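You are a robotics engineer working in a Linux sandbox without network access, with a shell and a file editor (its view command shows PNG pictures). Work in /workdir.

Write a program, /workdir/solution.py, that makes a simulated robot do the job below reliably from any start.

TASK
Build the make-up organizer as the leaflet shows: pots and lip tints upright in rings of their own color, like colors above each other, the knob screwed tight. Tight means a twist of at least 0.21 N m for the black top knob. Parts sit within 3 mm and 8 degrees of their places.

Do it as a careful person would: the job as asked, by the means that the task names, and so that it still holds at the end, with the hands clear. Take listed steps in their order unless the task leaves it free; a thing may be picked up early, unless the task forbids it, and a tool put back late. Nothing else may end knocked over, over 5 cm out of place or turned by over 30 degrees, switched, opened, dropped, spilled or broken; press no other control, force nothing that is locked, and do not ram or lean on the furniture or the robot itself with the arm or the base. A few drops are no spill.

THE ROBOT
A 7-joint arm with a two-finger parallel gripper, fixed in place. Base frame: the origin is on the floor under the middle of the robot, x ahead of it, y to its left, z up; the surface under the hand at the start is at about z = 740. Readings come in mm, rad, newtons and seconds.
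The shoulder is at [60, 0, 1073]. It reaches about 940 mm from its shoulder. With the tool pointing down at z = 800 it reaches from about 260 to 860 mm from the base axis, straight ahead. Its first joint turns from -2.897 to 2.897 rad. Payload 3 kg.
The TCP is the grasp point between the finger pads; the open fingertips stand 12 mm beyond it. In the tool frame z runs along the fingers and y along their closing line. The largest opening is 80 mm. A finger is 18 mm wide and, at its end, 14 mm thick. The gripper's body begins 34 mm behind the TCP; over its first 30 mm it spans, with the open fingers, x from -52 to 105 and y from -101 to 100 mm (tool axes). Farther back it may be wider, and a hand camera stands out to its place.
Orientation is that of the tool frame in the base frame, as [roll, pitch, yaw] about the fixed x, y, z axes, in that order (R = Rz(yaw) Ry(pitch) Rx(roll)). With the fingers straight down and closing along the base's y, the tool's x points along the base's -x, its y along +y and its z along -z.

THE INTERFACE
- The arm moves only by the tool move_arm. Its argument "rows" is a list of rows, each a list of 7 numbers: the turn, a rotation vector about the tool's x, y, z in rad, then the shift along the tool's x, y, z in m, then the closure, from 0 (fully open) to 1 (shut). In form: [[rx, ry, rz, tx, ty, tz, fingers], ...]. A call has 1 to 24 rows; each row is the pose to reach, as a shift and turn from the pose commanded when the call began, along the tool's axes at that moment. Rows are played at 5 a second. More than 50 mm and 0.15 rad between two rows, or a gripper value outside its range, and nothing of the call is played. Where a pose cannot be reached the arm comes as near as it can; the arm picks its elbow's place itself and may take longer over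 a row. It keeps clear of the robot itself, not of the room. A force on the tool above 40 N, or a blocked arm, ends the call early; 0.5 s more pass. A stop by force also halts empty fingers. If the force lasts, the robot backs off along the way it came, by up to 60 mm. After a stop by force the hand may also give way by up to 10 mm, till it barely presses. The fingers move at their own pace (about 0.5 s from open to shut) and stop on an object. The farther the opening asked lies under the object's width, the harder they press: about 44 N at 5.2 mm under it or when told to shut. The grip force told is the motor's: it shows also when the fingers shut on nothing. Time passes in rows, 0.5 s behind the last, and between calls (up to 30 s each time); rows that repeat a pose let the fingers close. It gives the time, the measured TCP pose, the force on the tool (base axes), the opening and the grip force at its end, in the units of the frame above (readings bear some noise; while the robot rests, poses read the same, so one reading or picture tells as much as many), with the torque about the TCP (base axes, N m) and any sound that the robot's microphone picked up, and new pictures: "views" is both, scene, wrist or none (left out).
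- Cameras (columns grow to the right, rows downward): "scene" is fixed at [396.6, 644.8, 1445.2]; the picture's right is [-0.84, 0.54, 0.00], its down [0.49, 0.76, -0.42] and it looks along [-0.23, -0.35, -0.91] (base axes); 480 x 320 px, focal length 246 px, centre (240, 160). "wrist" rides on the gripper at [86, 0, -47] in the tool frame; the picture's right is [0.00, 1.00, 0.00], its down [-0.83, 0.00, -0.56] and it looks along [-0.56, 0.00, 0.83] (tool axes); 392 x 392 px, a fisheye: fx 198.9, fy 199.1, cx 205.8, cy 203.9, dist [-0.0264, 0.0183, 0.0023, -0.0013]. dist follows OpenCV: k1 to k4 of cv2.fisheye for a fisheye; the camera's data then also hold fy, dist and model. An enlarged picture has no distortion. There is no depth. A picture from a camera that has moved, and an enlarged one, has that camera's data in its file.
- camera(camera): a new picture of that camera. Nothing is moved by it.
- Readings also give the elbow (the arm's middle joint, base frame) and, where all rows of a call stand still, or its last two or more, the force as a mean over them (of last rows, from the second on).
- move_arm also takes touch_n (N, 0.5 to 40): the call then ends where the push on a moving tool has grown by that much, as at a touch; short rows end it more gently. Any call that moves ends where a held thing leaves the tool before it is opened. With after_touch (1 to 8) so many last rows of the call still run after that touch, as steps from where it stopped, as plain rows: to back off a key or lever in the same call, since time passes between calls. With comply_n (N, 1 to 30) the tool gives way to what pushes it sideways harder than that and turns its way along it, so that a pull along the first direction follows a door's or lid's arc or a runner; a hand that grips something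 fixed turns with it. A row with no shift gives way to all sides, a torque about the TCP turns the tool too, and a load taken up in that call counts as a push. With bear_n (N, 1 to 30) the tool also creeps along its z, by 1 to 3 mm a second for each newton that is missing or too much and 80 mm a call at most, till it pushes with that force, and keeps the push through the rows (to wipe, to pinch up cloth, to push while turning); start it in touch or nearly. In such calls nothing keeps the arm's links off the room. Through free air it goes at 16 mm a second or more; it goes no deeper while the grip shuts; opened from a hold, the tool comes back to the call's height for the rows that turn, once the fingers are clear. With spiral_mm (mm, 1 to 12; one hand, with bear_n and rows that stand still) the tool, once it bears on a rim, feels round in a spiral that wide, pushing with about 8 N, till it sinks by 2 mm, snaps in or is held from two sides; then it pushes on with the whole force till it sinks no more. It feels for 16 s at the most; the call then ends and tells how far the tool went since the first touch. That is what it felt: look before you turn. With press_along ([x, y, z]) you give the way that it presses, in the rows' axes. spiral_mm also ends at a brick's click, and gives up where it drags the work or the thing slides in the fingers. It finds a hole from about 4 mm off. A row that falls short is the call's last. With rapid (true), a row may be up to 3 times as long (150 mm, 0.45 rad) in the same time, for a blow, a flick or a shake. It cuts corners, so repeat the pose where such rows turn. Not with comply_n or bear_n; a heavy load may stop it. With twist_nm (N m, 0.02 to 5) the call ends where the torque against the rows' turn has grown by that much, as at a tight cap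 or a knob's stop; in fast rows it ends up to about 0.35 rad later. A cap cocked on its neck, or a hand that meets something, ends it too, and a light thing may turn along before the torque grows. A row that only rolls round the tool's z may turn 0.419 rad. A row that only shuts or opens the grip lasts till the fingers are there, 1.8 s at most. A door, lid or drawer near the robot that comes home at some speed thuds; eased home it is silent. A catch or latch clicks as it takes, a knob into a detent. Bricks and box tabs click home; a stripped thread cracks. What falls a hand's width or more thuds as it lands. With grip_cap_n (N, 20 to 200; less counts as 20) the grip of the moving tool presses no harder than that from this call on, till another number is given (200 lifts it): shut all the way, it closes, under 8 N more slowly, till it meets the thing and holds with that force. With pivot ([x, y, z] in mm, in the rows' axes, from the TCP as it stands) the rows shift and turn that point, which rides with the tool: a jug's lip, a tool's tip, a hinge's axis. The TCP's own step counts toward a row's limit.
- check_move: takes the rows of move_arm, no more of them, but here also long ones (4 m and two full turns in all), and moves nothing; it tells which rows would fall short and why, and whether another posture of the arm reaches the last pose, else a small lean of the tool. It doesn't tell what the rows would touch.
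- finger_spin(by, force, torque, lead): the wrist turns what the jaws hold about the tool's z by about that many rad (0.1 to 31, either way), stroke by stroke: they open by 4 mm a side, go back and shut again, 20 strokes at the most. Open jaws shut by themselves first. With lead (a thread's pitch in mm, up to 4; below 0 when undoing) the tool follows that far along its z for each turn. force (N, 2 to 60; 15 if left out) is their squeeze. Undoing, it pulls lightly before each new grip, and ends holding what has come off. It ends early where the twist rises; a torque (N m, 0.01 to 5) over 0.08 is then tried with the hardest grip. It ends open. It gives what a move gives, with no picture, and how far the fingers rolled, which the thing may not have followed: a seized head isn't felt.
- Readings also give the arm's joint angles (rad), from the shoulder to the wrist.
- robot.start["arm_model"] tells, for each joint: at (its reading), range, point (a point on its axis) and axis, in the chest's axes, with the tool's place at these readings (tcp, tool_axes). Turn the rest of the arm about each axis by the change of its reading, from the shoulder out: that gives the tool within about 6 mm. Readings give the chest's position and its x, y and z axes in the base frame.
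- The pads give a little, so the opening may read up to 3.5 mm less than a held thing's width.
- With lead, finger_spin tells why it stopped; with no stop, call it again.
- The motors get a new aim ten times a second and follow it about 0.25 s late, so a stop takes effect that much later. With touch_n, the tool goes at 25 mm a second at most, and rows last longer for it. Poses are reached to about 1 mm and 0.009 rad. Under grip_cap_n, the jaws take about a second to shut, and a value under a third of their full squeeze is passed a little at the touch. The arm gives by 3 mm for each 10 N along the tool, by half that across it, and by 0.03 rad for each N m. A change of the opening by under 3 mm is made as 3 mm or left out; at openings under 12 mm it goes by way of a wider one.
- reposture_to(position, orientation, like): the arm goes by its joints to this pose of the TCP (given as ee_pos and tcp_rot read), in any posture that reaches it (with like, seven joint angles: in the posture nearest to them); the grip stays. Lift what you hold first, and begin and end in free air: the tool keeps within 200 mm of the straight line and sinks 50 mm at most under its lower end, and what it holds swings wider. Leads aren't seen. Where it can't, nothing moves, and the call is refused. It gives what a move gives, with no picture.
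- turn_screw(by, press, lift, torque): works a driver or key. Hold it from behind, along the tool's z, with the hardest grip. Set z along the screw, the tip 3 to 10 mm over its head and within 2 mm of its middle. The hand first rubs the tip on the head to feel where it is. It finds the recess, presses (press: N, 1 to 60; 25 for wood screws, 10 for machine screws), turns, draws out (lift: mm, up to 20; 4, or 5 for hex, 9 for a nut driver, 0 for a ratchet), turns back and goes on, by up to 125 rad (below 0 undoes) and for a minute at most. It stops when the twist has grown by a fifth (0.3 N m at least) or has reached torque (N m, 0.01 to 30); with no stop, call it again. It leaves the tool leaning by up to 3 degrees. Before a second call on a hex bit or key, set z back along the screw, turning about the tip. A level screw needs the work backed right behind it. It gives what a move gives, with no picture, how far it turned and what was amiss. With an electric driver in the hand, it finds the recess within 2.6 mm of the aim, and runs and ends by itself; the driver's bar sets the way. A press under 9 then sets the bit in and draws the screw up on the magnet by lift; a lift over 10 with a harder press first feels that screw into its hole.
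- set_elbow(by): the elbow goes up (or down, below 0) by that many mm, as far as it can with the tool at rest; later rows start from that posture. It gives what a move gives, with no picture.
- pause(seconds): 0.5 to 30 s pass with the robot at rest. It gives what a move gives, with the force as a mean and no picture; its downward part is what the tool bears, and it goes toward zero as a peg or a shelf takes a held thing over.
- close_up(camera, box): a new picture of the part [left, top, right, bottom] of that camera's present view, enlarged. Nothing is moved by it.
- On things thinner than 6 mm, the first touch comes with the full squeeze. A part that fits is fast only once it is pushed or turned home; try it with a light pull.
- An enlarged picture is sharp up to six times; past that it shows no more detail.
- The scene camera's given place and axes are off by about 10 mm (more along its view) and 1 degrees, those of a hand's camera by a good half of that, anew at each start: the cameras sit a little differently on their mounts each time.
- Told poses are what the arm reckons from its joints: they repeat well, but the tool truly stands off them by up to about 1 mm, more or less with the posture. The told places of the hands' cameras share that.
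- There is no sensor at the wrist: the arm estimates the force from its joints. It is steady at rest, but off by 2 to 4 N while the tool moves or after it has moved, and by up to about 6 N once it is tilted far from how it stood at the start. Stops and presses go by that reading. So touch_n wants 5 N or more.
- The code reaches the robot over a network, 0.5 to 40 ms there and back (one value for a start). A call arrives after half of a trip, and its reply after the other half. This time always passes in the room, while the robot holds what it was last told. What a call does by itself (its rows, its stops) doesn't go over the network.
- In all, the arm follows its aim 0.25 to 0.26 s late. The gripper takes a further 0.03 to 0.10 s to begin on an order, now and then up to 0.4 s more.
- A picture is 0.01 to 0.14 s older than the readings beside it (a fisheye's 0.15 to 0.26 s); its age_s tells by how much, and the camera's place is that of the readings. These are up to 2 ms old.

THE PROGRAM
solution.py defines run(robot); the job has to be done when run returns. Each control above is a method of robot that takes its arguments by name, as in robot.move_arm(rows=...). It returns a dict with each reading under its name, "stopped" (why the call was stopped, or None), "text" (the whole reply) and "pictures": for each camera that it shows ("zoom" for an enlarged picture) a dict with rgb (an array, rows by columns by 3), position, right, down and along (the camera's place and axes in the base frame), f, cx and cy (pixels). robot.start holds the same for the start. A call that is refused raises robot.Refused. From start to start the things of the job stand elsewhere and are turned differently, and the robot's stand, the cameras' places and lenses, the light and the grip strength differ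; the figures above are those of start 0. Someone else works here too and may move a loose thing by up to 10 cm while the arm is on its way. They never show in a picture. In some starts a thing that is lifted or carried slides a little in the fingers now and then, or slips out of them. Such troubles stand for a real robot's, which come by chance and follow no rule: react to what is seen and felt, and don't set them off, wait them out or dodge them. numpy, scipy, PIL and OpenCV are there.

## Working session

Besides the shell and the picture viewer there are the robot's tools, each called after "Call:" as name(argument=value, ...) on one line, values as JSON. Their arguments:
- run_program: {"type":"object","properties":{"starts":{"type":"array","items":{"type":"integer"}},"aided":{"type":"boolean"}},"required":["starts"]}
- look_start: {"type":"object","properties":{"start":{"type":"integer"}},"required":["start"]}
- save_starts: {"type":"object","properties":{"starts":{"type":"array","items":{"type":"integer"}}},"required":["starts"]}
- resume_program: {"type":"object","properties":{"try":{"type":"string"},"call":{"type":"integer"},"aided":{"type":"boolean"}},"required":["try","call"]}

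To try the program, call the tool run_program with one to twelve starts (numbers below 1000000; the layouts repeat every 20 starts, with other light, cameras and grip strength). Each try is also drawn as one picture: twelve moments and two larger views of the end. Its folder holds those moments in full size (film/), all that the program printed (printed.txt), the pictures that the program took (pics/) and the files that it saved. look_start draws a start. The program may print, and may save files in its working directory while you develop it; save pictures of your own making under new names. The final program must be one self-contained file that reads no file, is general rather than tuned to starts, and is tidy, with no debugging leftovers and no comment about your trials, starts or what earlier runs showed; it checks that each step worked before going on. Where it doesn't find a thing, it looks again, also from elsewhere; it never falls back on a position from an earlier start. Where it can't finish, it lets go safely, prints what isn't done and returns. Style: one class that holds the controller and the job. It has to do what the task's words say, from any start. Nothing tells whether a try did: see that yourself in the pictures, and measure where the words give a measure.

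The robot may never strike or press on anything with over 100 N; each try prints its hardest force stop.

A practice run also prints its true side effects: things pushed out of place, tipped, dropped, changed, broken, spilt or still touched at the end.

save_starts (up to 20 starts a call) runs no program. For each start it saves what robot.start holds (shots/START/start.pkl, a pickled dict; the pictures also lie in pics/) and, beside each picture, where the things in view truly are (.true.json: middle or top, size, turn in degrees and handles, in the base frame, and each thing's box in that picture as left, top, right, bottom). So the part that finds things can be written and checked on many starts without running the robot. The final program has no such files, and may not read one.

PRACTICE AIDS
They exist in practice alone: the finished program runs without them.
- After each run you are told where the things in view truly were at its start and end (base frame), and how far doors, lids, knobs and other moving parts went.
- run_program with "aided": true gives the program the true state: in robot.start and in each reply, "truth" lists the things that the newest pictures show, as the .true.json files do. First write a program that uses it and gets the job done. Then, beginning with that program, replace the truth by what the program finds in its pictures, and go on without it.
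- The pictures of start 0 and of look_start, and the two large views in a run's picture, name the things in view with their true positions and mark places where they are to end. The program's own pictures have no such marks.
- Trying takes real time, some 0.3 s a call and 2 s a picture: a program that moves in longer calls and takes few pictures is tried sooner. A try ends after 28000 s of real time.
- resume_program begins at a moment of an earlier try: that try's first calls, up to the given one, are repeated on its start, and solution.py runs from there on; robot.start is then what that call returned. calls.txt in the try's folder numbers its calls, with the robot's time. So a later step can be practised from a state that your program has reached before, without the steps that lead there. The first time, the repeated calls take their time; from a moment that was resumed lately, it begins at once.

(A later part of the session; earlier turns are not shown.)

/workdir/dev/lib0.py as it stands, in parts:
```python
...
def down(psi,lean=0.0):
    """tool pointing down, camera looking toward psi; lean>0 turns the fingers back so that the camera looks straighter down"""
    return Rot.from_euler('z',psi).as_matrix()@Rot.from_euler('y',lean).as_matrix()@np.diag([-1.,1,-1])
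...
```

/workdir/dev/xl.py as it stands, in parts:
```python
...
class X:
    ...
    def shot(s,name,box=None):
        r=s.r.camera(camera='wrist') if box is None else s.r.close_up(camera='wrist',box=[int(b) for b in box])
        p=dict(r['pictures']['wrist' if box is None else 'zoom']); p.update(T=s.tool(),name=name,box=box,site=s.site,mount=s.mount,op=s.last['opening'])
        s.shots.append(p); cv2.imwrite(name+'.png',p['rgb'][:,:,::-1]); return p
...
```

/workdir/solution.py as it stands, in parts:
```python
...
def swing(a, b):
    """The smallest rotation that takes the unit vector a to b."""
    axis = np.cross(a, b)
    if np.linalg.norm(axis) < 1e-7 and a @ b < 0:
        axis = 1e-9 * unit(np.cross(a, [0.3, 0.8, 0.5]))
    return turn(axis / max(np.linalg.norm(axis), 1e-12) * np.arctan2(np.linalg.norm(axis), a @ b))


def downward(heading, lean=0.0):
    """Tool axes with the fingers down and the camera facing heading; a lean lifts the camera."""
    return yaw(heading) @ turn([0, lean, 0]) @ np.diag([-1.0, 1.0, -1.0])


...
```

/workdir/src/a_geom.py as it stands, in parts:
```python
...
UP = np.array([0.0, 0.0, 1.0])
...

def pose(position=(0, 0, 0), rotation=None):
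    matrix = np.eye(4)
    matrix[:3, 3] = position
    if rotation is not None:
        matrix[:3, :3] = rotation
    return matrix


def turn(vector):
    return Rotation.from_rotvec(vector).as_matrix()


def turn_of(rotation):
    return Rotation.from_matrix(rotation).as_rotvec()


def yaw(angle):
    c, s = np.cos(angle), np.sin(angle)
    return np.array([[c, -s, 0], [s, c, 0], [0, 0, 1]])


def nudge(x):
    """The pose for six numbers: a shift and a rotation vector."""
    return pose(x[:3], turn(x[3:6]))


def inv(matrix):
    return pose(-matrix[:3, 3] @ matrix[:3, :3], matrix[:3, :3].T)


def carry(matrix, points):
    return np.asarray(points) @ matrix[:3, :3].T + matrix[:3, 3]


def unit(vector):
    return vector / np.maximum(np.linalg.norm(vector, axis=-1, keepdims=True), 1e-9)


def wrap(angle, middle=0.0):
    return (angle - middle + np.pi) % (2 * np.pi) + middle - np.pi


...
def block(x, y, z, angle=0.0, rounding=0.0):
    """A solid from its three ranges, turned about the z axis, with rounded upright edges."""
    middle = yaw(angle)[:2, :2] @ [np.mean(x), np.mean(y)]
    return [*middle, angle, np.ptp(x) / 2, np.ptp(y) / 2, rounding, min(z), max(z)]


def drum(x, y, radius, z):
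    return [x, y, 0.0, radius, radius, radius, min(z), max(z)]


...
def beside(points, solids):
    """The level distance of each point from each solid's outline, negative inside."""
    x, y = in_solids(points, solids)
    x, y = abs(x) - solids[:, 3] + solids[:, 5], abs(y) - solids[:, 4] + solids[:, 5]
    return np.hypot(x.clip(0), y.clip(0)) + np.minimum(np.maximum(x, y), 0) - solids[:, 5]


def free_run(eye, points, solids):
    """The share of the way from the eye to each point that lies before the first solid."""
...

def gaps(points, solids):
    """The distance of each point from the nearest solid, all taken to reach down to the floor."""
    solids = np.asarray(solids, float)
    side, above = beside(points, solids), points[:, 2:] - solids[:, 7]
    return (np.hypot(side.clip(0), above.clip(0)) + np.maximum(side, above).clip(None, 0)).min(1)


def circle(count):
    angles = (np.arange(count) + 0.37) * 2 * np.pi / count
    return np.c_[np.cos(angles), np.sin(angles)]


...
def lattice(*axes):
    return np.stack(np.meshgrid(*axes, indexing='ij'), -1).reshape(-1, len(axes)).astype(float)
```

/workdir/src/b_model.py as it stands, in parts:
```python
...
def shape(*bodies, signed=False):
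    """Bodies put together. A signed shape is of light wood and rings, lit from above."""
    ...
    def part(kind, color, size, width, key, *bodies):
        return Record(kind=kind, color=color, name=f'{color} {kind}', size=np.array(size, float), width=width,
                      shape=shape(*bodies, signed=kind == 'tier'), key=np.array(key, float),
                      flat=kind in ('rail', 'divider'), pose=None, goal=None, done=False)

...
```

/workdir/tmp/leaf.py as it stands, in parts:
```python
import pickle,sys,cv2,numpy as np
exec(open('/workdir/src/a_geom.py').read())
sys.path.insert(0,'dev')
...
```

```bash
cd /workdir && python3 - <<'E'
import pickle
S,st,B=pickle.load(open('data/s0.pkl','rb')); print(list(st.keys()), {k:v for k,v in st['pictures']['wrist'].items() if k!='rgb'}, st['chest axes'])
s=open('src/a_geom.py').read()
a=s.index('def gaps('); b=s.index('def circle(')
s=s[:a]+'''def gaps(points, solids, cap=15.0):
    """The distance of each point from the nearest solid, all taken to reach down to the floor."""
    flat = points.reshape(-1, 3)
    low, high = flat.min(0) - cap, flat.max(0) + cap
    x, y, z = flat.T.copy()
    nearest = np.full(len(flat), cap)
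    for solid in np.asarray(solids, float):
        span = abs(yaw(solid[2])[:2, :2]) @ solid[3:5]
        if solid[7] > low[2] and (solid[:2] + span > low[:2]).all() and (solid[:2] - span < high[:2]).all():
            near = np.flatnonzero((z < solid[7] + cap) & (abs(x - solid[0]) < span[0] + cap)
                                  & (abs(y - solid[1]) < span[1] + cap))
            side, above = beside(flat[near], solid[None])[:, 0], z[near] - solid[7]
            gap = np.hypot(side.clip(0), above.clip(0)) + np.maximum(side, above).clip(None, 0)
            nearest[near] = np.minimum(nearest[near], gap)
    return nearest.reshape(points.shape[:-1])


'''+s[b:]+'''

def shell(x, y, z, spacing):
    """Points on the faces of a box."""
    points = lattice(*[np.linspace(*r, int(np.ceil(np.ptp(r) / spacing)) + 1) for r in (x, y, z)])
    return points[((points == points.min(0)) | (points == points.max(0))).any(1)]


def raised(matrix, height):
    return pose((0, 0, height)) @ matrix


def between(start, end, shares):
    spin = turn_of(end[:3, :3] @ start[:3, :3].T)
    return [pose(start[:3, 3] + s * (end[:3, 3] - start[:3, 3]), turn(s * spin) @ start[:3, :3]) for s in shares]


def apart(a, b):
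    """The distance and the angle between two poses."""
    return np.linalg.norm(a[:3, 3] - b[:3, 3]), np.linalg.norm(turn_of(a[:3, :3] @ b[:3, :3].T))


def robust_step(jacobian, misses, prior, scale):
    """The step that explains the misses, outliers aside, and keeps prior + step near to zero."""
    step = np.zeros(len(prior))
    for _ in range(4):
        weighed = jacobian.T / (1 + ((jacobian @ step - misses) / scale) ** 2) / scale ** 2
        step = np.linalg.solve(weighed @ jacobian + np.eye(len(prior)), weighed @ misses - prior)
    return step
'''
s=s.replace('''def carry(matrix, points):
    return np.asarray(points) @ matrix[:3, :3].T + matrix[:3, 3]
''','''def carry(matrix, points):
    """The points as moved by a pose, or by each of many poses."""
    moved = np.asarray(points) @ np.swapaxes(matrix[..., :3, :3], -1, -2)
    return moved + (matrix[:3, 3] if matrix.ndim == 2 else matrix[..., None, :3, 3])
''')
s=s.replace('''    matrix = np.eye(4)
    matrix[:3, 3] = position
    if rotation is not None:
        matrix[:3, :3] = rotation
    return matrix
''','''    """One pose, or many."""
    matrix = np.zeros(np.broadcast_shapes(np.shape(position)[:-1], np.shape(rotation)[:-2]) + (4, 4))
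    matrix[..., :3, :3], matrix[..., :3, 3], matrix[..., 3, 3] = rotation, position, 1
    return matrix
''').replace("def pose(position=(0, 0, 0), rotation=None)","def pose(position=(0, 0, 0), rotation=np.eye(3))")
open('src/a_geom.py','w').write(s)
E
cat > src/c_hand.py <<'E'


# ---------------------------------------------------------------- the hand

CAMERA, VIEW = np.array([86.0, 0, -47]), np.array([-0.56, 0, 0.83])
HAND_BODY = np.vstack([
    shell((-28, 28), (-104, 104), (-100, -33), 9)[::2], shell((-28, 28), (-104, 104), (-34, -32), 6),
    shell((-54, -28), (-18, 18), (-80, -40), 6), shell((-46, 46), (-94, 46), (-190, -105), 22),
    carry(pose((91, 0, -61), turn([0, -0.59, 0])), shell((-14.5, 14.5), (-14.5, 14.5), (-14.5, 14.5), 6)),
    carry(pose((55, 0, -77), turn([0, -0.43, 0])), shell((-28, 28), (-9, 9), (-8, 8), 7))])


def hand_points(opening):
    """Points on the hand, in the tool frame."""
    finger = shell((-9.5, 9.5), (0, 14), (-33, 12), 4.8)
    finger[:, 1] = opening / 2 + finger[:, 1] * np.interp(finger[:, 2], (-20, -3), (26 / 14, 1))
    return np.vstack([finger, finger * [1, -1, 1], HAND_BODY])


def hand_solids(opening):
    """What of the hand stands in its camera's view, in the tool frame."""
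    half = opening / 2
    return [block((-26, 26), (-102, 102), (-100, -32))] + [
        block((-11.5, 11.5), np.multiply(y, side), z) for side in (1, -1)
        for y, z in (((half - 1, half + 21), (-11, 14)), ((half + 3, half + 29), (-34, -7)))]


class Organizer:
    """The controller and the job. A step that goes wrong raises RuntimeError and is tried anew."""

    def __init__(self, robot):
        self.robot = robot
        self.reading = robot.start
        self.site = pose((0, 0, 752))
        self.mount = np.eye(4)
        self.aim = self.tool()
        self.opening = 80.0
        self.fixtures = []
        self.parts = kit()
        self.held = self.grip = None
        self.random = np.random.default_rng(0)

    # ------------------------------------------------------------ the arm

    def tool(self):
        rotation = Rotation.from_euler('xyz', self.reading['tcp_rot']).as_matrix()
        return inv(self.site) @ pose(self.reading['ee_pos'], rotation)

    def set_site(self, site):
        self.aim = inv(site) @ self.site @ self.aim
        self.site = site

    def shoulder(self):
        start = self.robot.start
        return carry(inv(self.site), np.add(start['chest position'], start['arm_model']['point'][0]))

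    def arm_at(self, angles):
        """The tool's pose, the joints' axes and points on them, for each row of joint angles."""
        model = self.robot.start['arm_model']
        frame = inv(self.site) @ pose(np.tile(self.robot.start['chest position'], (len(angles), 1)))
        axes, points = [], []
        for change, axis, point in zip((angles - model['at']).T, model['axis'], model['point']):
            axes.append(frame[:, :3, :3] @ axis)
            points.append(frame[:, :3, :3] @ point + frame[:, :3, 3])
            rotation = turn(np.outer(change, unit(np.array(axis))))
            frame = frame @ pose(point - rotation @ point, rotation)
        return frame @ pose(model['tcp'], np.transpose(model['tool_axes'])), np.stack(axes, 1), np.stack(points, 1)

    def postures(self, tools):
        """Elbow-up joint angles for the tool poses, and how far each keeps from the arm's limits."""
        tools = np.asarray(tools)
        limits = np.array(self.robot.start['arm_model']['range'])
        outward = (tools[:, :3, 3] - 200 * tools[:, :3, 2] - self.shoulder()) @ self.site[:3, :3].T
        across = tools[:, :3, 1] @ self.site[:3, :3].T
        angles = np.tile([0, 0.4, 0, 2.0, 0, 0.9, 0], (len(tools), 1))
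        angles[:, 0] = np.arctan2(outward[:, 1], outward[:, 0])
        angles[:, 6] = wrap(angles[:, 0] - np.arctan2(-across[:, 0], across[:, 1]), limits[6].mean())
        free = [0, 1, 3, 4, 5, 6]
        for _ in range(16):
            now, axes, points = self.arm_at(angles)
            miss = np.c_[(tools - now)[:, :3, 3] / 300, turn_of(tools[:, :3, :3] @ now[:, :3, :3].swapaxes(1, 2))]
            effect = np.dstack([np.cross(axes, now[:, None, :3, 3] - points) / 300, axes])[:, free]
            step = np.linalg.solve(effect @ effect.swapaxes(1, 2) + 1e-4 * np.eye(6), effect @ miss[..., None])[..., 0]
            angles[:, free] += step / np.maximum(1, abs(step).max(1, keepdims=True) / 0.4)
        margins = np.c_[angles - limits[:, 0], limits[:, 1] - angles, angles[:, 3] - 0.5, angles[:, 5] - 0.1,
                        (np.linalg.norm((points[:, 5] - points[:, 0])[:, :2], axis=1) - 190) / 200]
        return angles, np.where(abs(miss).max(1) < 1e-3, margins.min(1), -1)

    def rows(self, poses):
        steps = inv(self.aim) @ np.asarray(poses)
        closure = np.full(len(steps), np.clip(1 - self.opening / 80, 0, 1))
        return np.c_[turn_of(steps[:, :3, :3]), steps[:, :3, 3] / 1000, closure].tolist()

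    def play(self, poses, **options):
        """Plays the poses as rows and tells whether a touch, if one was asked for, ended them."""
        for first in range(0, len(poses), 20):
            way = np.array([self.aim, *poses[first:first + 20]])
            self.reading = self.robot.move_arm(rows=self.rows(way[1:]), views='none', **options)
            stopped, tool = self.reading['stopped'], self.tool()
            self.aim = way[-1]
            if stopped:
                fine = [p for a, b in zip(way, way[1:]) for p in between(a, b, np.linspace(0, 1, 21))]
                self.aim = min(fine, key=lambda p: np.dot(apart(p, tool), (1, 50)))
            distance, angle = apart(self.aim, tool)
            if distance > (8 if options else 4) or angle > 0.04:
                self.aim = tool
            if self.held and self.reading['opening'] < self.grip.width - 3.5:
                lost, self.held = self.held, None
                lost.pose, lost.seen = None, (tool @ inv(self.grip.pose))[:3, 3]
                raise RuntimeError(f'the {lost.name} slipped out of the fingers')
            if stopped and 'as much as was asked' in stopped:
                return True
            if stopped or 'out of reach' in self.reading['text']:
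                raise RuntimeError(f'a move was cut short: {stopped or "out of reach"}')
        return False

    def line(self, end, step=40.0, start=None):
        start = self.aim if start is None else start
        distance, angle = apart(start, end)
        count = int(max(distance / step, angle / 0.14)) + 1
        return between(start, end, np.arange(1, count + 1) / count)

    def go(self, end, step=40.0, rest=1, **options):
        return self.play(self.line(end, step) + [end] * rest, **options)

    def set_jaws(self, opening):
        self.opening = opening
        self.play([self.aim] * 3)

    def settle(self, goal, lever=0.0):
        """Brings the tool to the goal in spite of the joints' friction, by coming in from the same
        side again and again. The lever is how far from the tool an error of angle matters."""
        side = np.cross(UP, unit(goal[:3, 3] - self.shoulder()))
        offset = pose(2 * side + 7 * UP, turn(0.016 * UP + 0.012 * np.cross(side, UP)))
        aim = goal
        for _ in range(5):
            away = pose(aim[:3, 3] + offset[:3, 3], offset[:3, :3] @ aim[:3, :3])
            self.play(self.line(away) + [away] + between(away, aim, (0.5, 0.85, 1, 1)))
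            tool = self.tool()
            shift, spin = (goal - tool)[:3, 3], turn_of(goal[:3, :3] @ tool[:3, :3].T)
            if np.linalg.norm(shift[:2] + lever * np.cross(spin, -UP)[:2] / 3) < 0.25 and abs(spin[2]) * lever < 0.25:
                break
            aim = pose(self.aim[:3, 3] + 0.8 * shift, turn(0.8 * spin) @ self.aim[:3, :3])

    def route(self, start, end):
        """The poses of a way up, across over all that stands there, and down."""
        distance, angle = apart(start, end)
        (first, last), _ = self.postures([start, end])
        count = int(max(distance / 20, abs(last - first).max() / 0.09, angle / 0.09)) + 2
        shares = (1 - np.cos(np.linspace(0, np.pi, count + 1)))[:, None] / 2
        way = self.arm_at(first + shares * (last - first))[0]
        way[:, :3, 3] = start[:3, 3] + shares * (end - start)[:3, 3]
        way[0], way[-1] = start, end
        points = carry(way, self.load_points(max(self.opening, self.reading['opening'])))
        lifts = np.zeros(len(way))
        floor = 55 if self.held else 85
        while (low := (gaps(points + lifts[:, None, None] * UP, self.obstacles(self.held), 14).min(1) < 14)
               | (points[..., 2].min(1) + lifts < floor)).any():
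            lifts += 6 * low
        heights = ndimage.maximum_filter1d(way[:, 2, 3] + lifts, 3)
        way[:, 2, 3] = np.minimum(np.maximum.accumulate(heights), np.maximum.accumulate(heights[::-1])[::-1])
        return [*way, end]

    def travel(self, end, opening=None):
        way = self.route(self.aim, end)
        if opening is not None:
            self.go(way[0], rest=0)
            self.opening = opening
            way = self.route(self.aim, end)
        poses = []
        for stop in way[:-1]:
            poses += self.line(stop, start=poses[-1] if poses else None)
        self.play(poses + [poses[-1]] + self.line(end, 25, poses[-1]) + [end] * 2)

    def reachable(self, *tools):
        """Whether the robot itself finds that it can go through these poses."""
        way = []
        for end in tools:
            route = self.route(way[-1] if way else self.aim, end)
            way += [route[k] for k in np.linspace(0, len(route) - 2, 6).astype(int)] + [end]
        try:
            return self.robot.check_move(rows=self.rows(way))['text']
        except self.robot.Refused:
            return False

    # ------------------------------------------------------------ what stands in the way

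    @staticmethod
    def solids_of(part, placed):
        """Upright solids that hold the part at the given pose."""
        x, y, z = placed[:3, 3]
        if part.kind == 'tier' and placed[2, 2] > 0.98:
            rings = carry(placed, [(*np.multiply(at, TINT_RING), 0) for at in CORNERS.values()])
            return [drum(x, y, 62.5, (z - 11, z - 6)), drum(x, y, 17, (z - 6, z + 11))] + [
                drum(*ring[:2], 14, (z - 6, z + 9)) for ring in rings]
        points = carry(placed, part.shape.points)
        heights = points[:, 2].min(), points[:, 2].max()
        if not part.flat and abs(placed[2, 2]) > 0.9:
            return [drum(x, y, np.linalg.norm(points[:, :2] - (x, y), axis=1).max(), heights)]
        along = placed[:, 0 if part.flat else 2]
        angle = np.arctan2(along[1], along[0])
        local = points @ yaw(angle)
        return [block(*[(v.min(), v.max()) for v in local.T[:2]], heights, angle)]

    def obstacles(self, *but):
        return self.fixtures + [solid for part in self.parts if part.pose is not None
                                and not any(part is other for other in but) for solid in self.solids_of(part, part.pose)]

    def load_points(self, opening):
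        """Points on the hand and on what it holds, in the tool frame."""
        points = hand_points(opening)
        return np.vstack([points, carry(inv(self.grip.pose), self.held.shape.points[::2])]) if self.held else points
E
cat > src/d_vision.py <<'E'

    # ------------------------------------------------------------ pictures

    def develop(self, shot, wrist=True):
        rgb = shot['rgb'].astype(np.float32) / 255
        axes = Rotation.from_matrix(np.c_[shot['right'], shot['down'], shot['along']]).as_matrix()
        return Record(told=pose(shot['position'], axes), focal=shot['f'], centre=np.array([shot['cx'], shot['cy']]),
                      lab=cv2.GaussianBlur(cv2.cvtColor(rgb, cv2.COLOR_RGB2Lab), (0, 0), 0.7),
                      likeness=likeness(cv2.GaussianBlur(rgb, (0, 0), 0.9)), size=np.array(rgb.shape[1::-1]),
                      tool=self.site @ self.tool() if wrist else None, opening=self.reading['opening'], tweak=np.eye(4))

    def eye(self, picture):
        """The pose of the camera that took the picture."""
        mount = np.eye(4) if picture.tool is None else self.mount
        return inv(self.site) @ picture.told @ mount @ picture.tweak

    def snap(self, target, radius):
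        """An enlarged picture, by the hand camera, of a ball round the target."""
        lens = self.robot.start['pictures']['wrist']
        camera = self.tool() @ pose(CAMERA, np.c_[(0, 1, 0), np.cross(unit(VIEW), (0, 1, 0)), unit(VIEW)]) @ self.mount
        ray = carry(inv(camera), target)
        middle = [lens['cx'], lens['cy']] + lens['f'] * unit(ray[:2]) * np.arccos(unit(ray)[2])
        half = np.clip(lens['f'] * np.arctan2(radius, np.linalg.norm(ray)), 33, 130)
        middle = np.clip(middle, half, np.array(lens['rgb'].shape[1::-1]) - half)
        box = [int(side) for side in (*(middle - half), *(middle + half))]
        return self.develop(self.robot.close_up(camera='wrist', box=box)['pictures']['zoom'])

    def sight(self, picture, points, solids):
        """The share of the way to each point that neither the solids nor the hand block."""
        eye = self.eye(picture)[:3, 3]
        share = free_run(eye, points, solids) if len(solids) else np.full(len(points), np.inf)
        if picture.tool is not None:
            tool = inv(picture.tool) @ self.site
            share = np.minimum(share, free_run(carry(tool, eye), carry(tool, points), hand_solids(picture.opening)))
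        return share

    def views(self, pictures, solids):
        """The pictures, each with its camera's pose and the depth at which known things hide the rest."""
        views = []
        for picture in pictures:
            eye = self.eye(picture)
            rays = (lattice(*[np.arange(2, side + 2, 4) for side in picture.size]) - picture.centre) / picture.focal
            depth = self.sight(picture, carry(eye, np.c_[rays, np.ones(len(rays))]), solids)
            depth = ndimage.minimum_filter(depth.reshape(-(-picture.size // 4)), 1)
            views.append(Record(**vars(picture), eye=eye, depth=depth))
        return views

    @staticmethod
    def sample(view, points, colors):
        """The likeness of the pixels at which the points appear to their colors, and which are in view."""
        local = carry(inv(view.eye), points)
        pixels = local[..., :2] / local[..., 2:].clip(1) * view.focal + view.centre
        seen = ((pixels >= 0) & (pixels < view.size)).all(-1) & (local[..., 2] > 1)
        u, v = np.moveaxis((pixels * seen[..., None]).astype(int), -1, 0)
        return view.likeness[v, u, colors], seen & (local[..., 2] < view.depth[u // 4, v // 4] + 4)

    # ------------------------------------------------------------ finding by color

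    def seeds(self, color, views, axes, count):
        """Points of a lattice that show the color from all sides."""
        points = lattice(*axes)
        values, seen = np.array([self.sample(view, points, COLORS.index(color)) for view in views]).swapaxes(0, 1)
        votes = ((values * seen).sum(0) / (seen.sum(0) + 1)).reshape([len(axis) for axis in axes])
        votes = ndimage.gaussian_filter(votes.clip(0), 1).ravel()
        found = []
        while len(found) < count and votes.max() > 0.06:
            found.append(points[votes.argmax()])
            votes[np.linalg.norm(points - found[-1], axis=1) < 24] = 0
        return found

    def match(self, form, poses, views):
        """For each pose, how well the shape's colors are met on it and missed next to it."""
        points = carry(poses, form.skin[:110])
        normals = form.normals[:110] @ poses[:, :3, :3].swapaxes(1, 2)
        sums = np.zeros((4, len(poses)))
        for view in views:
            facing = (unit(view.eye[:3, 3] - points) * normals).sum(-1)
            inside, seen = self.sample(view, points, form.colors[:110])
            outside, clear = self.sample(view, points + 5 * normals, form.colors[:110])
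            seen, clear = seen * facing.clip(0), clear * (abs(facing) < 0.35)
            sums += [(inside * seen).sum(1), seen.sum(1), (outside.clip(0) * clear).sum(1), clear.sum(1)]
        return sums[0] / (sums[1] + 6) - 0.7 * sums[2] / (sums[3] + 6)

    def search(self, form, poses, views, shift, spin):
        """The best match that a shrinking random search finds from the given poses."""
        for scale in (1, 1, 0.7, 0.5, 0.35, 0.25):
            noise = self.random.normal(size=(2, 70, 3)) * scale
            parents = poses[np.arange(70) % len(poses)]
            poses = np.vstack([poses, pose(parents[:, :3, 3] + noise[0] * shift, turn(noise[1] * spin) @ parents[:, :3, :3])])
            scores = self.match(form, poses, views)
            poses = poses[np.argsort(-scores)[:5]]
        return scores.max(), poses[0]

    # ------------------------------------------------------------ measuring by edges

    def measure(self, picture, form, placed, reach, solids, colored=False):
        """Looks for the shape's edges within reach of where they are expected. Gives the points, the
        way across each edge, how far that way it was found, its slack, and how many were in view."""
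        eye = self.eye(picture)
        points, local = carry(placed, form.points), carry(inv(placed), eye[:3, 3])
        rays = unit(local - form.points)
        left, right = (rays * form.left[:, :3]).sum(1), (rays * form.right[:, :3]).sum(1)
        outline = (left * right < 0) & form.outer
        fold = form.fold & (np.minimum(left, right) > 0.12)
        on_left = np.where(outline, left > 0, form.left[:, 2] > form.right[:, 2])
        inner, outer = [np.where(on_left, a[:, 3], b[:, 3]).astype(int)
                        for a, b in ((form.left, form.right), (form.right, form.left))]
        if form.signed:
            inner = np.where(outline, np.minimum(inner, outer), inner)
        camera = carry(inv(eye), points)
        pixels = camera[:, :2] / camera[:, 2:].clip(1) * picture.focal + picture.centre
        use = (outline & (inner < WOOD) if colored else outline | fold) & (camera[:, 2] > 20)
        use = np.flatnonzero(use & ((pixels > 4) & (pixels < picture.size - 4)).all(1))
        use = use[self.sight(picture, points[use], solids) > 1]
        if not len(use):
            return Record(points=np.zeros((0, 3)), across=np.zeros((0, 3)), miss=np.zeros(0), slack=np.zeros(0), count=0)
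        points, camera, pixels, outline, inner, outer = [a[use] for a in (points, camera, pixels, outline, inner, outer)]
        across = unit(np.cross(form.along[use], rays[use])) * np.where(on_left[use], 1, -1)[:, None] @ placed[:3, :3].T
        slope = (across @ eye[:3, :3])[:, :2]
        normal, scale = unit(slope), picture.focal / camera[:, 2] / np.linalg.norm(slope, axis=1)
        span = np.maximum(reach * scale, 2)
        steps = np.arange(-np.ceil(span.max()) - 3, np.ceil(span.max()) + 3.1, 0.5)
        spots = pixels[:, None] + steps[:, None] * normal[:, None] - 0.5
        profile = sum(cv2.remap(picture.lab, (spots + k * normal[:, None, ::-1] * [1, -1]).astype(np.float32), None,
                                cv2.INTER_LINEAR, borderMode=cv2.BORDER_REPLICATE) for k in (-1, 0, 1)) / 3
        change = profile[:, :-2] - profile[:, 2:]
        if form.signed:
            strength = (change * CONTRAST[np.where(outline, inner, WOOD)][:, None]).sum(2)
            favor = 1
        else:
            strength = np.linalg.norm(change, axis=2)
            u, v = np.moveaxis(np.clip(spots + 0.5, 0, picture.size - 1).astype(int), -1, 0)
            own = picture.likeness[v, u, inner[:, None]] - ~outline[:, None] * picture.likeness[v, u, outer[:, None]]
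            favor = np.exp(0.6 * (np.roll(own, 5, 1) - np.roll(own, -5, 1)))[:, 2:-2]
        before, here, after = strength[:, :-2], strength[:, 1:-1], strength[:, 2:]
        offsets = steps[2:-2] / span[:, None]
        score = ((here >= before) & (here > after) & (here > 1.5) & (abs(offsets) <= 1)) * here * favor * np.exp(-offsets ** 2)
        best = np.arange(len(use)), score.argmax(1)
        shift = steps[2:-2][best[1]] + (before - after)[best] / 4 / np.minimum((before - 2 * here + after)[best], -1e-6)
        found = score[best] > 0
        return Record(points=points[found], across=across[found], miss=(shift / scale)[found],
                      slack=np.hypot(0.35, 0.6 / scale)[found], count=len(use))

    @staticmethod
    def leverage(edges, frame):
        """How a shift along, and a turn about, the axes of the frame moves the edges."""
        across = edges.across @ frame[:3, :3]
        return np.c_[across, np.cross(carry(inv(frame), edges.points), across)]

    def fit(self, form, start, pictures, solids, freedom, reaches=(3, 2, 1.2, 1), axes=np.eye(3)):
        """Moves the shape onto its edges, held back by its freedom along and about the axes.
        Gives its pose and the share of its edges that the pictures bear out."""
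        state, placed = np.zeros(6), start
        for reach in reaches:
            edges = [self.measure(picture, form, placed, reach, solids) for picture in pictures]
            miss, slack = [np.concatenate([getattr(e, name) for e in edges]) for name in ('miss', 'slack')]
            effect = np.vstack([self.leverage(e, pose(placed[:3, 3], axes)) for e in edges]) * freedom
            step = robust_step(effect, miss, state, slack * max(1, reach / 1.2))
            state += step
            shift, spin = (state * freedom).reshape(2, 3) @ axes.T
            placed = pose(start[:3, 3] + shift, turn(spin) @ start[:3, :3])
        return placed, np.exp(-((effect @ step - miss) / slack) ** 2).sum() / (sum(e.count for e in edges) + 10)

    def calibrate(self, pictures):
        """Fits the base's place and the camera's seat on the hand to pictures from several sides."""
        freedom = np.r_[9, 9, 9, 0.003, 0.003, 0.05, 6, 6, 8, 0.01, 0.01, 0.01, [0.3, 0.3, 0.3, 1e-3, 1e-3, 1e-3] * len(pictures)]
        state, site, mount = np.zeros(len(freedom)), self.site, self.mount
        for reach in (10, 8, 6, 4, 3, 2, 1.5, 1.2, 1.2):
            edges = [self.measure(p, BASE, np.eye(4), reach, BASE_SOLIDS, reach > 3) for p in pictures]
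            effect = np.vstack([np.c_[self.leverage(e, np.eye(4)),
                                      np.kron(np.r_[1, np.eye(len(pictures))[k]], -self.leverage(e, self.eye(p)))]
                                for k, (e, p) in enumerate(zip(edges, pictures))]) * freedom
            miss, slack = [np.concatenate([getattr(e, name) for e in edges]) for name in ('miss', 'slack')]
            state += robust_step(effect, miss, state, slack * max(1, reach / 1.2))
            changes = [nudge(x) for x in (state * freedom).reshape(-1, 6)]
            self.set_site(site @ changes[0])
            self.mount = mount @ changes[1]
            for picture, tweak in zip(pictures, changes[2:]):
                picture.tweak = tweak
        return np.exp(-(miss / slack) ** 2).sum() / (sum(e.count for e in edges) + 10)
E
cat > dev/off.py <<'E'
import pickle,sys,glob,time
sys.path.insert(0,'/workdir')
exec(''.join(open(f).read() for f in sorted(glob.glob('/workdir/src/*.py'))))
np.set_printoptions(precision=2,suppress=True,linewidth=170)
def load(i,calibrated=True):
    S,st,B=pickle.load(open(f'/workdir/data/s{i}.pkl','rb')); o=Organizer(Record(start=st)); P={}
    for p in S:
        if p['box'] is None: continue
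        q=o.develop(p); q.tool=p['T']; q.opening=80; q.rgb=p['rgb']; P[p['name']]=q
    o.set_site(B); o.fixtures=BOARD_SOLIDS+BASE_SOLIDS
    if calibrated:
        o.quality=o.calibrate([P[n] for n in('a_0','b_0','c_0','d_0')])
    return o,P,st,B
def draw(o,p,items,solids=(),sc=2,reach=1.5,rgb=None):
    im=cv2.resize((p.rgb if rgb is None else rgb)[:,:,::-1],None,fx=sc,fy=sc,interpolation=cv2.INTER_CUBIC); E=inv(o.eye(p))
    for form,T in items:
        e=o.measure(p,form,T,reach,solids)
        for X,col in((e.points,(0,255,0)),(e.points+e.across*e.miss[:,None],(255,255,0))):
            c=carry(E,X); u=(c[:,:2]/c[:,2:]*p.focal+p.centre)*sc
            for a,b in u.astype(int): cv2.circle(im,(a,b),1 if col[0]==0 else 0,col,-1)
    return im
def mont(ims,cols,out='/workdir/tmp/a.png'):
    ims=list(ims)
    while len(ims)%cols: ims.append(ims[0]*0)
    cv2.imwrite(out,np.vstack([np.hstack(ims[k:k+cols]) for k in range(0,len(ims),cols)]))
E
cat > tmp/t1.py <<'E'
exec(open('/workdir/dev/off.py').read())
cal=pickle.load(open('tmp/cal.pkl','rb'))
t=time.time(); kit(); print('kit',time.time()-t,len(BASE.points),len(HAND_BODY),len(hand_points(20)))
for i in (0,1,2,3,4,5):
    t=time.time(); o,P,st,B=load(i); D=inv(B)@o.site; x=cal[i][0]
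    print(i,round(o.quality,2),o.mount[:3,3],turn_of(o.mount[:3,:3])*1e3,D[:3,3],turn_of(D[:3,:3])*1e3,'|',x[:3],x[6:9],round(time.time()-t,1))
q,m=o.postures([inv(o.site)@p.tool for p in P.values()]); S=pickle.load(open('data/s5.pkl','rb'))[0]
print(np.c_[q,m][::2]); print(np.array([p['q'] for p in S if p['box']])[::2])
E
python3 tmp/t1.py
```

```text
['stopped', 'text', 't', 'ee_pos', 'tcp_rot', 'wrist_force', 'torque', 'opening', 'finger_force', 'joint angles', 'elbow', 'chest position', 'chest axes', 'truth', 'pictures', 'arm_model'] {'position': array([ 113. ,  418.4, 1068.7]), 'right': array([-0.006 ,  1.    , -0.0029]), 'down': array([0.8257, 0.0066, 0.5641]), 'along': array([ 0.5641,  0.0009, -0.8257]), 'f': 198.9, 'cx': 205.8, 'cy': 203.9, 'fy': 199.1, 'dist': array([-0.0264,  0.0183,  0.0023, -0.0013]), 'model': 'fisheye', 'age_s': 0.187} [[1.0, 0.0002, 0.0], [-0.0002, 1.0, 0.0], [0.0, 0.0, 1.0]]
kit 0.23772358894348145 1372 1861 2193
0 0.78 [ 4.97 -0.65  0.08] [ 2.22 -0.48 -5.69] [-0.2  -0.53 -0.24] [-3.93  1.18  4.2 ] | [ 4.97 -0.1  -0.36] [-0.19 -0.57  0.23] 0.9
1 0.78 [-1.94 -0.51 13.08] [-9.72 11.34  6.28] [-0.66  1.6  -0.46] [3.82 1.08 4.31] | [-1.99  0.58 11.78] [-0.56  1.61  1.04] 0.7
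2 0.81 [-2.19  1.32  5.07] [0.99 1.71 5.6 ] [ 0.81  0.96 -1.89] [ 0.83 -1.15 -0.6 ] | [-2.24  1.93  4.42] [ 0.85  0.96 -1.15] 0.8
3 0.71 [-4.66 -0.81 10.32] [-0.11 -3.49 -2.95] [ 0.87  0.07 -1.79] [-2.4  -0.36  0.65] | [-4.38  0.15  9.28] [ 0.97  0.02 -0.56] 0.9
4 0.77 [-4.42  4.5   6.03] [13.51 -6.03 -8.14] [ 0.41  1.19 -0.45] [ 0.47 -0.37 -1.22] | [-4.25  5.1   5.5 ] [0.44 1.17 0.15] 0.7
5 0.7 [ 0.84 -6.28  7.34] [ 1.35 -6.57 -1.41] [ 0.47  0.41 -1.57] [-1.   -0.86  3.49] | [ 0.57 -5.22  6.14] [ 0.54  0.4  -0.14] 0.7
[[ 0.86  0.21  0.    2.    0.02  1.18  0.06  1.03]
 [ 0.99  0.2   0.    2.09  0.    0.84  1.77  0.3 ]
 [ 0.72  0.17  0.    2.14 -0.    0.83 -1.63  0.73]
 [ 0.8   0.48  0.    1.68  0.04  1.08 -2.84  0.81]
 [ 0.42  0.09  0.    2.19 -0.12  1.14 -0.3   0.84]]
[[ 0.94  0.21 -0.08  2.    0.04  1.18  0.05]
 [ 1.18  0.21 -0.2   2.09  0.06  0.85  1.74]
 [ 0.76  0.17 -0.04  2.14  0.01  0.83 -1.64]
 [ 0.69  0.48  0.13  1.68 -0.03  1.08 -2.8 ]
 [ 0.55  0.09 -0.13  2.2  -0.1   1.14 -0.31]]
```

```bash
cd /workdir && cat > src/e_find.py <<'E'

    # ------------------------------------------------------------ looking

    def look_around(self, target, distance, radius, count, leans=(0, 0.3), but=None, earlier=()):
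        """Pictures of the target from sides that differ as much as reach and room allow."""
        target = np.asarray(target, float)
        rotations = np.array([downward(heading, lean) for heading in np.arange(16) * np.pi / 8 for lean in leans])
        tools = pose(target - rotations @ (distance * VIEW + CAMERA), rotations)
        points = carry(tools, self.load_points(self.opening))
        tools = tools[(self.postures(tools)[1] > 0.2) & (gaps(points, self.obstacles(self.held)).min(1) > 14)
                      & (points[..., 2].min(1) > 78)]
        if not len(tools):
            return self.look_around(target, distance + 50, radius, count, (0.3, 0, -0.3), but) if distance < 420 else []
        eyes = carry(tools, [CAMERA])[:, 0]
        spots = target + lattice((-8, 8), (-8, 8), (0, 8))
        clear = np.array([(free_run(eye, spots, self.obstacles(but)) > 1).mean() for eye in eyes])
        sides = [unit(self.eye(picture)[:3, 3] - target) for picture in earlier]
        pictures = []
        while len(pictures) < count and clear.max() > -1:
            novelty = np.min([np.linalg.norm(unit(eyes - target) - side, axis=1) for side in sides]
                             + [np.full(len(tools), 0.8)], 0)
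            best = np.argmax(2 * clear + novelty - 0.08 * np.array([apart(t, self.aim)[1] for t in tools]))
            clear[best] = -9
            if self.reachable(tools[best]):
                self.travel(tools[best])
                pictures.append(self.snap(target, radius))
                sides.append(unit(eyes[best] - target))
        return pictures

    def spot_base(self, picture, axes):
        """The best match for the base's four rings in one picture, and its score."""
        views = self.views([picture], [])
        key = np.array([*np.multiply(CORNERS['purple'], POT_RING), PLATE])
        results = [(0, None)]
        for seed in self.seeds('purple', views, (*axes, [PLATE]), 8):
            rotations = np.array([yaw(angle) for angle in np.arange(36) * np.pi / 18])
            results.append(self.search(BASE, pose(seed - rotations @ key, rotations), views, (5, 5, 0), (0, 0, 0.08)))
        return max(results, key=lambda result: result[0])

    def find_site(self):
        """Finds the base, then measures its place and the hand camera's seat from close by."""
        room = np.arange(-100, 1000, 6), np.arange(-1000, 1000, 6)
        for azimuth in (None, 0.8, 0, -0.8, 1.6, -1.6):
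            self.set_site(pose((0, 0, 752)))
            self.fixtures, self.mount = [block((-2000, 2000), (-2000, 2000), (-100, 120))], np.eye(4)
            pictures = []
            if azimuth is not None:
                pictures = self.look_around(yaw(azimuth) @ (620, 0, 0), 420, 400, 1, (0.3,))
            pictures.append(self.develop(self.robot.camera(camera='scene')['pictures']['scene'], wrist=False))
            score, found = max((self.spot_base(picture, room) for picture in pictures), key=lambda result: result[0])
            if score < 0.3:
                continue
            self.set_site(self.site @ found)
            self.fixtures = BOARD_SOLIDS + BASE_SOLIDS + self.leaflet(175, 0)
            pictures = self.look_around((0, 0, 20), 310, 160, 1, (0.5, 0.3))
            score, found = self.spot_base(pictures[0], [np.arange(-150, 150, 4)] * 2)
            if score < 0.4:
                continue
            self.set_site(self.site @ found)
            pictures += self.look_around((0, 0, 20), 290, 120, 3, (-0.2, -0.05), earlier=pictures)
            self.calibrate(pictures)
            pictures += self.look_around((0, 0, 20), 260, 120, 3, (0.45, 0.3), earlier=pictures[:1])
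            if self.calibrate(pictures) > 0.45:
                return pictures
        raise RuntimeError('the base was not found')

    @staticmethod
    def leaflet(foot, angle):
        """Steps that cover the leaflet, which leans back behind the board."""
        return [block((foot + 0.55 * z, foot + 400), (-500, 500), (TABLE + z, TABLE + z + 12), angle)
                for z in range(0, 264, 12)]

    def find_leaflet(self, pictures):
        xs, ys = np.arange(165.0, 260), np.arange(-120.0, 121, 10)
        feet = []
        for view in self.views([p for p in pictures if self.eye(p)[0, 3] < 190], self.obstacles()[:-22]):
            white, seen = self.sample(view, lattice(ys, xs, [TABLE]).reshape(len(ys), -1, 3), COLORS.index('white'))
            paper = ndimage.minimum_filter1d(white > 0, 7, origin=-3) & seen
            feet += [(xs[k], y) for k, y, row in zip(paper.argmax(1), ys, seen) if k > 3 and row[:k].all()]
        if len(feet) > 10:
            x, y = np.array(feet).T
            lines = lattice(xs, np.arange(-0.2, 0.2, 0.01))
            foot, slope = lines[(abs(lines[:, :1] + lines[:, 1:] * y - x) < 2).sum(1).argmax()]
            self.fixtures = BOARD_SOLIDS + BASE_SOLIDS + self.leaflet(foot - 2, -slope)

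    def rate(self, part, start, views, solids, reaches=(4, 3, 2, 1.2, 1)):
        """Fits the part from a rough pose, freely and as resting level. Gives the better score and pose."""
        def scored(placed, support):
            points = carry(placed, part.shape.points[::3])
            astray = max(gaps(points, solids).min() - 3, -gaps(points, BOARD_SOLIDS[:2]).min() - 2, 0)
            return (support + self.match(part.shape, placed[None], views)[0]) / 2 - min(astray / 20, 0.3), placed

        score, placed = scored(*self.fit(part.shape, start, views, solids, np.repeat((3, 0.1), 3), reaches))
        axis = abs(placed[2, :3]).argmax()
        if part.flat or axis == 2 and abs(placed[2, 2]) > 0.8:
            level = swing(placed[:3, axis], UP * np.sign(placed[2, axis])) @ placed[:3, :3]
        else:
            axis, level = 0, swing(placed[:3, 2], unit(placed[:3, 2] * (1, 1, 0))) @ placed[:3, :3]
        height = min((ground + part.size[axis] / 2 for ground in (TABLE, 0, PLATE)), key=lambda z: abs(z - placed[2, 3]))
        if abs(height - placed[2, 3]) < 4 and apart(placed, pose(rotation=level))[1] < 0.3:
            resting = scored(*self.fit(part.shape, pose((*placed[:2, 3], height), level), views, solids,
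                                       np.array([3, 3, 0.1, 1e-4, 1e-4, 0.1]), reaches[-3:]))
            return max((score, placed), (resting[0] + 0.06, resting[1]), key=lambda result: result[0])
        return score, placed

    def locate(self, part, pictures, low, high):
        """The best score and pose for the part, lying in any way, between two corners."""
        solids = self.obstacles(part)
        views = self.views(pictures, solids)
        turns = np.array([yaw(angle) for angle in np.arange(16) * np.pi / 8])
        stances = {'tier': [turns], 'collar': [turns[:1], turns @ turn([np.pi / 2, 0, 0])]}.get(
            part.kind, [turns, turns @ turn([np.pi / 2, 0, 0])] + [turn([[np.pi, 0, 0]])] * (not part.flat))
        keys = part.shape.skin[part.shape.colors == COLORS.index(part.color)]
        rough = []
        for seed in self.seeds(part.color, views, [np.arange(a, b, 5) for a, b in zip(low, high)], 6):
            for rotations in stances:
                rotations = rotations[np.arange(128) % len(rotations)]
                shares = self.random.random((128, 1))
                anchors = self.random.choice(keys, 128) * shares + keys.mean(0) * (1 - shares)
                poses = pose(seed - (rotations @ anchors[..., None])[..., 0], rotations)
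                poses = poses[np.argsort(-self.match(part.shape, poses, views))[:7]]
                spin = np.array([0.3, 0.3, 1]) * min(0.25, 8 / part.size.max())
                rough.append(self.search(part.shape, poses, views, 3, spin))
        rough.sort(key=lambda result: -result[0])
        return max([(0, None)] + [self.rate(part, placed, views, solids) for score, placed in rough[:5] if score > 0.1],
                   key=lambda result: result[0])
E
python3 - <<'E'
s=open('/workdir/src/c_hand.py').read()
s=s.replace("""            return self.robot.check_move(rows=self.rows(way))['text']
""","""            return 'short' not in self.robot.check_move(rows=self.rows(way))['text']
""")
open('/workdir/src/c_hand.py','w').write(s)
E
cat > dev/x6.py <<'E'
import pickle,time
def run(robot):
    o=Organizer(robot); np.set_printoptions(precision=2,suppress=True)
    dev=o.develop
    def develop(shot,wrist=True):
        p=dev(shot,wrist); p.rgb=shot['rgb']; return p
    o.develop=develop
    print(robot.check_move(rows=[[0,0,0,0,0,.05,0]])); print(robot.check_move(rows=[[0,0,0,0,0,.05,0],[0,0,0,-1.,0,.05,0]]))
    t=time.time(); P=o.find_site(); print(time.time()-t,o.reading['t'],o.site[:3,3],turn_of(o.site[:3,:3])*1e3,o.mount[:3,3],turn_of(o.mount[:3,:3])*1e3)
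    o.find_leaflet(P); print(o.fixtures[-22])
    out={'cal':P}
    for n,t in (('pot',(-137.4,-318.2,4)),('tint',(-178.5,-143.5,22)),('lying',(-214.3,-95.8,-3)),('collar',(128.3,.4,7)),('knob',(151.8,100.5,12)),('tier',(82.3,-188.9,11))):
        out[n]=o.look_around(t,230,{'tier':72,'tint':42,'lying':42}.get(n,30),3,(-.45,-.3))+o.look_around(t,200,{'tier':72,'tint':42,'lying':42}.get(n,30),2,(.3,))
        out[n]+=o.look_around((t[0],t[1],t[2]),200,{'tier':72,'tint':42,'lying':42}.get(n,30),0)
    for v in out.values():
        for p in v: del p.lab,p.likeness
    pickle.dump((out,o.site,o.mount),open('shots.pkl','wb'))
E
cat src/*.py dev/x6.py > solution.py
```

```text
(no output)
```

Call:
run_program(starts=[0])

```text
start 0: the program ran to its end; ended at 212 s after 143 calls; force stops 0; side effects: none; picture: runs/015_start0/film.png
truly, at the start (base frame, mm): long side rail middle [297.0, 651.0, 767.0], turned 45.0 degrees; white divider middle [187.0, 541.0, 775.0], turned 45.0 degrees; long side rail middle [322.0, 626.0, 767.0], turned 45.0 degrees; white divider middle [212.0, 516.0, 775.0], turned 45.0 degrees; long side rail middle [346.0, 601.0, 767.0], turned 45.0 degrees; white divider middle [237.0, 491.0, 775.0], turned 45.0 degrees; long side rail middle [371.0, 576.0, 767.0], turned 45.0 degrees; white divider middle [262.0, 467.0, 775.0], turned 45.0 degrees; red blush pot middle [557.0, 105.0, 756.0], turned 75.0 degrees; pink blush pot middle [447.0, 242.0, 768.0], turned -45.0 degrees; orange blush pot middle [646.0, 209.0, 756.0], turned -149.0 degrees; purple blush pot middle [535.0, 278.0, 768.0], turned 11.0 degrees; round upper tier middle [620.0, 352.0, 763.0], turned 45.0 degrees; brass collar middle [518.0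, 518.0, 759.0], turned -127.0 degrees; red lip tint middle [404.0, 199.0, 775.0], turned 6.0 degrees; pink lip tint middle [345.0, 207.0, 749.0], turned -45.0 degrees
truly, at the end (base frame, mm): long side rail middle [297.0, 651.0, 767.0], turned 45.0 degrees; white divider middle [187.0, 541.0, 775.0], turned 45.0 degrees; long side rail middle [322.0, 626.0, 767.0], turned 45.0 degrees; white divider middle [212.0, 516.0, 775.0], turned 45.0 degrees; long side rail middle [346.0, 601.0, 767.0], turned 45.0 degrees; white divider middle [237.0, 491.0, 775.0], turned 45.0 degrees; long side rail middle [371.0, 576.0, 767.0], turned 45.0 degrees; white divider middle [262.0, 467.0, 775.0], turned 45.0 degrees; red blush pot middle [557.0, 105.0, 756.0], turned 75.0 degrees; pink blush pot middle [447.0, 242.0, 768.0], turned -45.0 degrees; orange blush pot middle [646.0, 209.0, 756.0], turned -149.0 degrees; purple blush pot middle [535.0, 278.0, 768.0], turned 11.0 degrees; round upper tier middle [620.0, 352.0, 763.0], turned 45.0 degrees; brass collar middle [518.0, 518.0, 759.0], turned -127.0 degrees; red lip tint middle [404.0, 199.0, 775.0], turned 6.0 degrees; pink lip tint middle [345.0, 207.0, 749.0], turned -45.0 degrees
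{'stopped': None, 'text': 'every row is in reach', 'every row is in reach': '', 'pictures': {}}
{'stopped': None, 'text': 'would fall short: row 2 (row 2: the arm is stretched; short by 459.0 mm and 0.0 rad; no clear posture reaches the last pose from here)', 'would fall short': 'row 2 (row 2: the arm is stretched; short by 459.0 mm and 0.0 rad; no clear posture reaches the last pose from here)', 'pictures': {}}
33.09207344055176 34.1 [427.71 426.67 751.41] [ -4.15   0.1  786.88] [ 5.22 -0.73  0.39] [ 2.41 -1.21 -3.  ]
[np.float64(375.0), np.float64(0.0), 0, np.float64(200.0), np.float64(500.0), 0.0, -12.0, 0.0]
```

```bash
cd /workdir && cat >> dev/off.py <<'E'
def revive(p):
    rgb=p.rgb.astype(np.float32)/255
    p.lab=cv2.GaussianBlur(cv2.cvtColor(rgb,cv2.COLOR_RGB2Lab),(0,0),0.7); p.likeness=likeness(cv2.GaussianBlur(rgb,(0,0),0.9)); return p
def blank(site,mount):
    o=Organizer(Record(start=pickle.load(open('/workdir/data/s0.pkl','rb'))[1])); o.set_site(site); o.mount=mount; o.fixtures=BOARD_SOLIDS+BASE_SOLIDS; return o
def part_of(o,name): return [p for p in o.parts if p.name==name][0]
E
cat > tmp/t2.py <<'E'
exec(open('/workdir/dev/off.py').read())
out,site,mount=pickle.load(open('runs/015_start0/shots.pkl','rb')); o=blank(site,mount); ims=[]; res={}
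for n,name,t in (('pot','red pot',(-137.4,-318.2,4)),('tint','red tint',(-178.5,-143.5,22)),('lying','pink tint',(-214.3,-95.8,-3)),('collar','brass collar',(128.3,.4,7)),('knob','black knob',(151.8,100.5,12)),('tier','tier',(82.3,-188.9,11))):
    P=[revive(p) for p in out[n]]; part=part_of(o,name); t0=time.time(); t=np.array(t)
    s,T=o.locate(part,P,t-(60,60,20),t+(60,60,45)); res[n]=T
    print(n,round(s,2),T[:3,3],T[:3,2],round(time.time()-t0,1))
    ims+=[draw(o,p,[(part.shape,T)],sc=1.33) for p in (P[0],P[1],P[3])]
pickle.dump(res,open('tmp/res.pkl','wb'))
mont(ims[:9],3); mont(ims[9:],3,'tmp/b.png')
E
python3 tmp/t2.py
```

```text
pot 0.6 [-137.51 -318.49    3.88] [ 0. -0.  1.] 1.9
tint 0.72 [-179.35 -143.54   22.79] [-0.  0.  1.] 2.2
lying 0.47 [-215.32  -96.99   -2.73] [-1.   -0.01  0.  ] 2.1
collar 0.09 [126.33 -48.24  43.82] [-0.99 -0.11 -0.01] 1.3
knob 0.45 [112.93 164.44  26.  ] [-0. -0.  1.] 2.1
tier 0.4 [  81.91 -188.95    9.6 ] [-0.   -0.01  1.  ] 1.1
```

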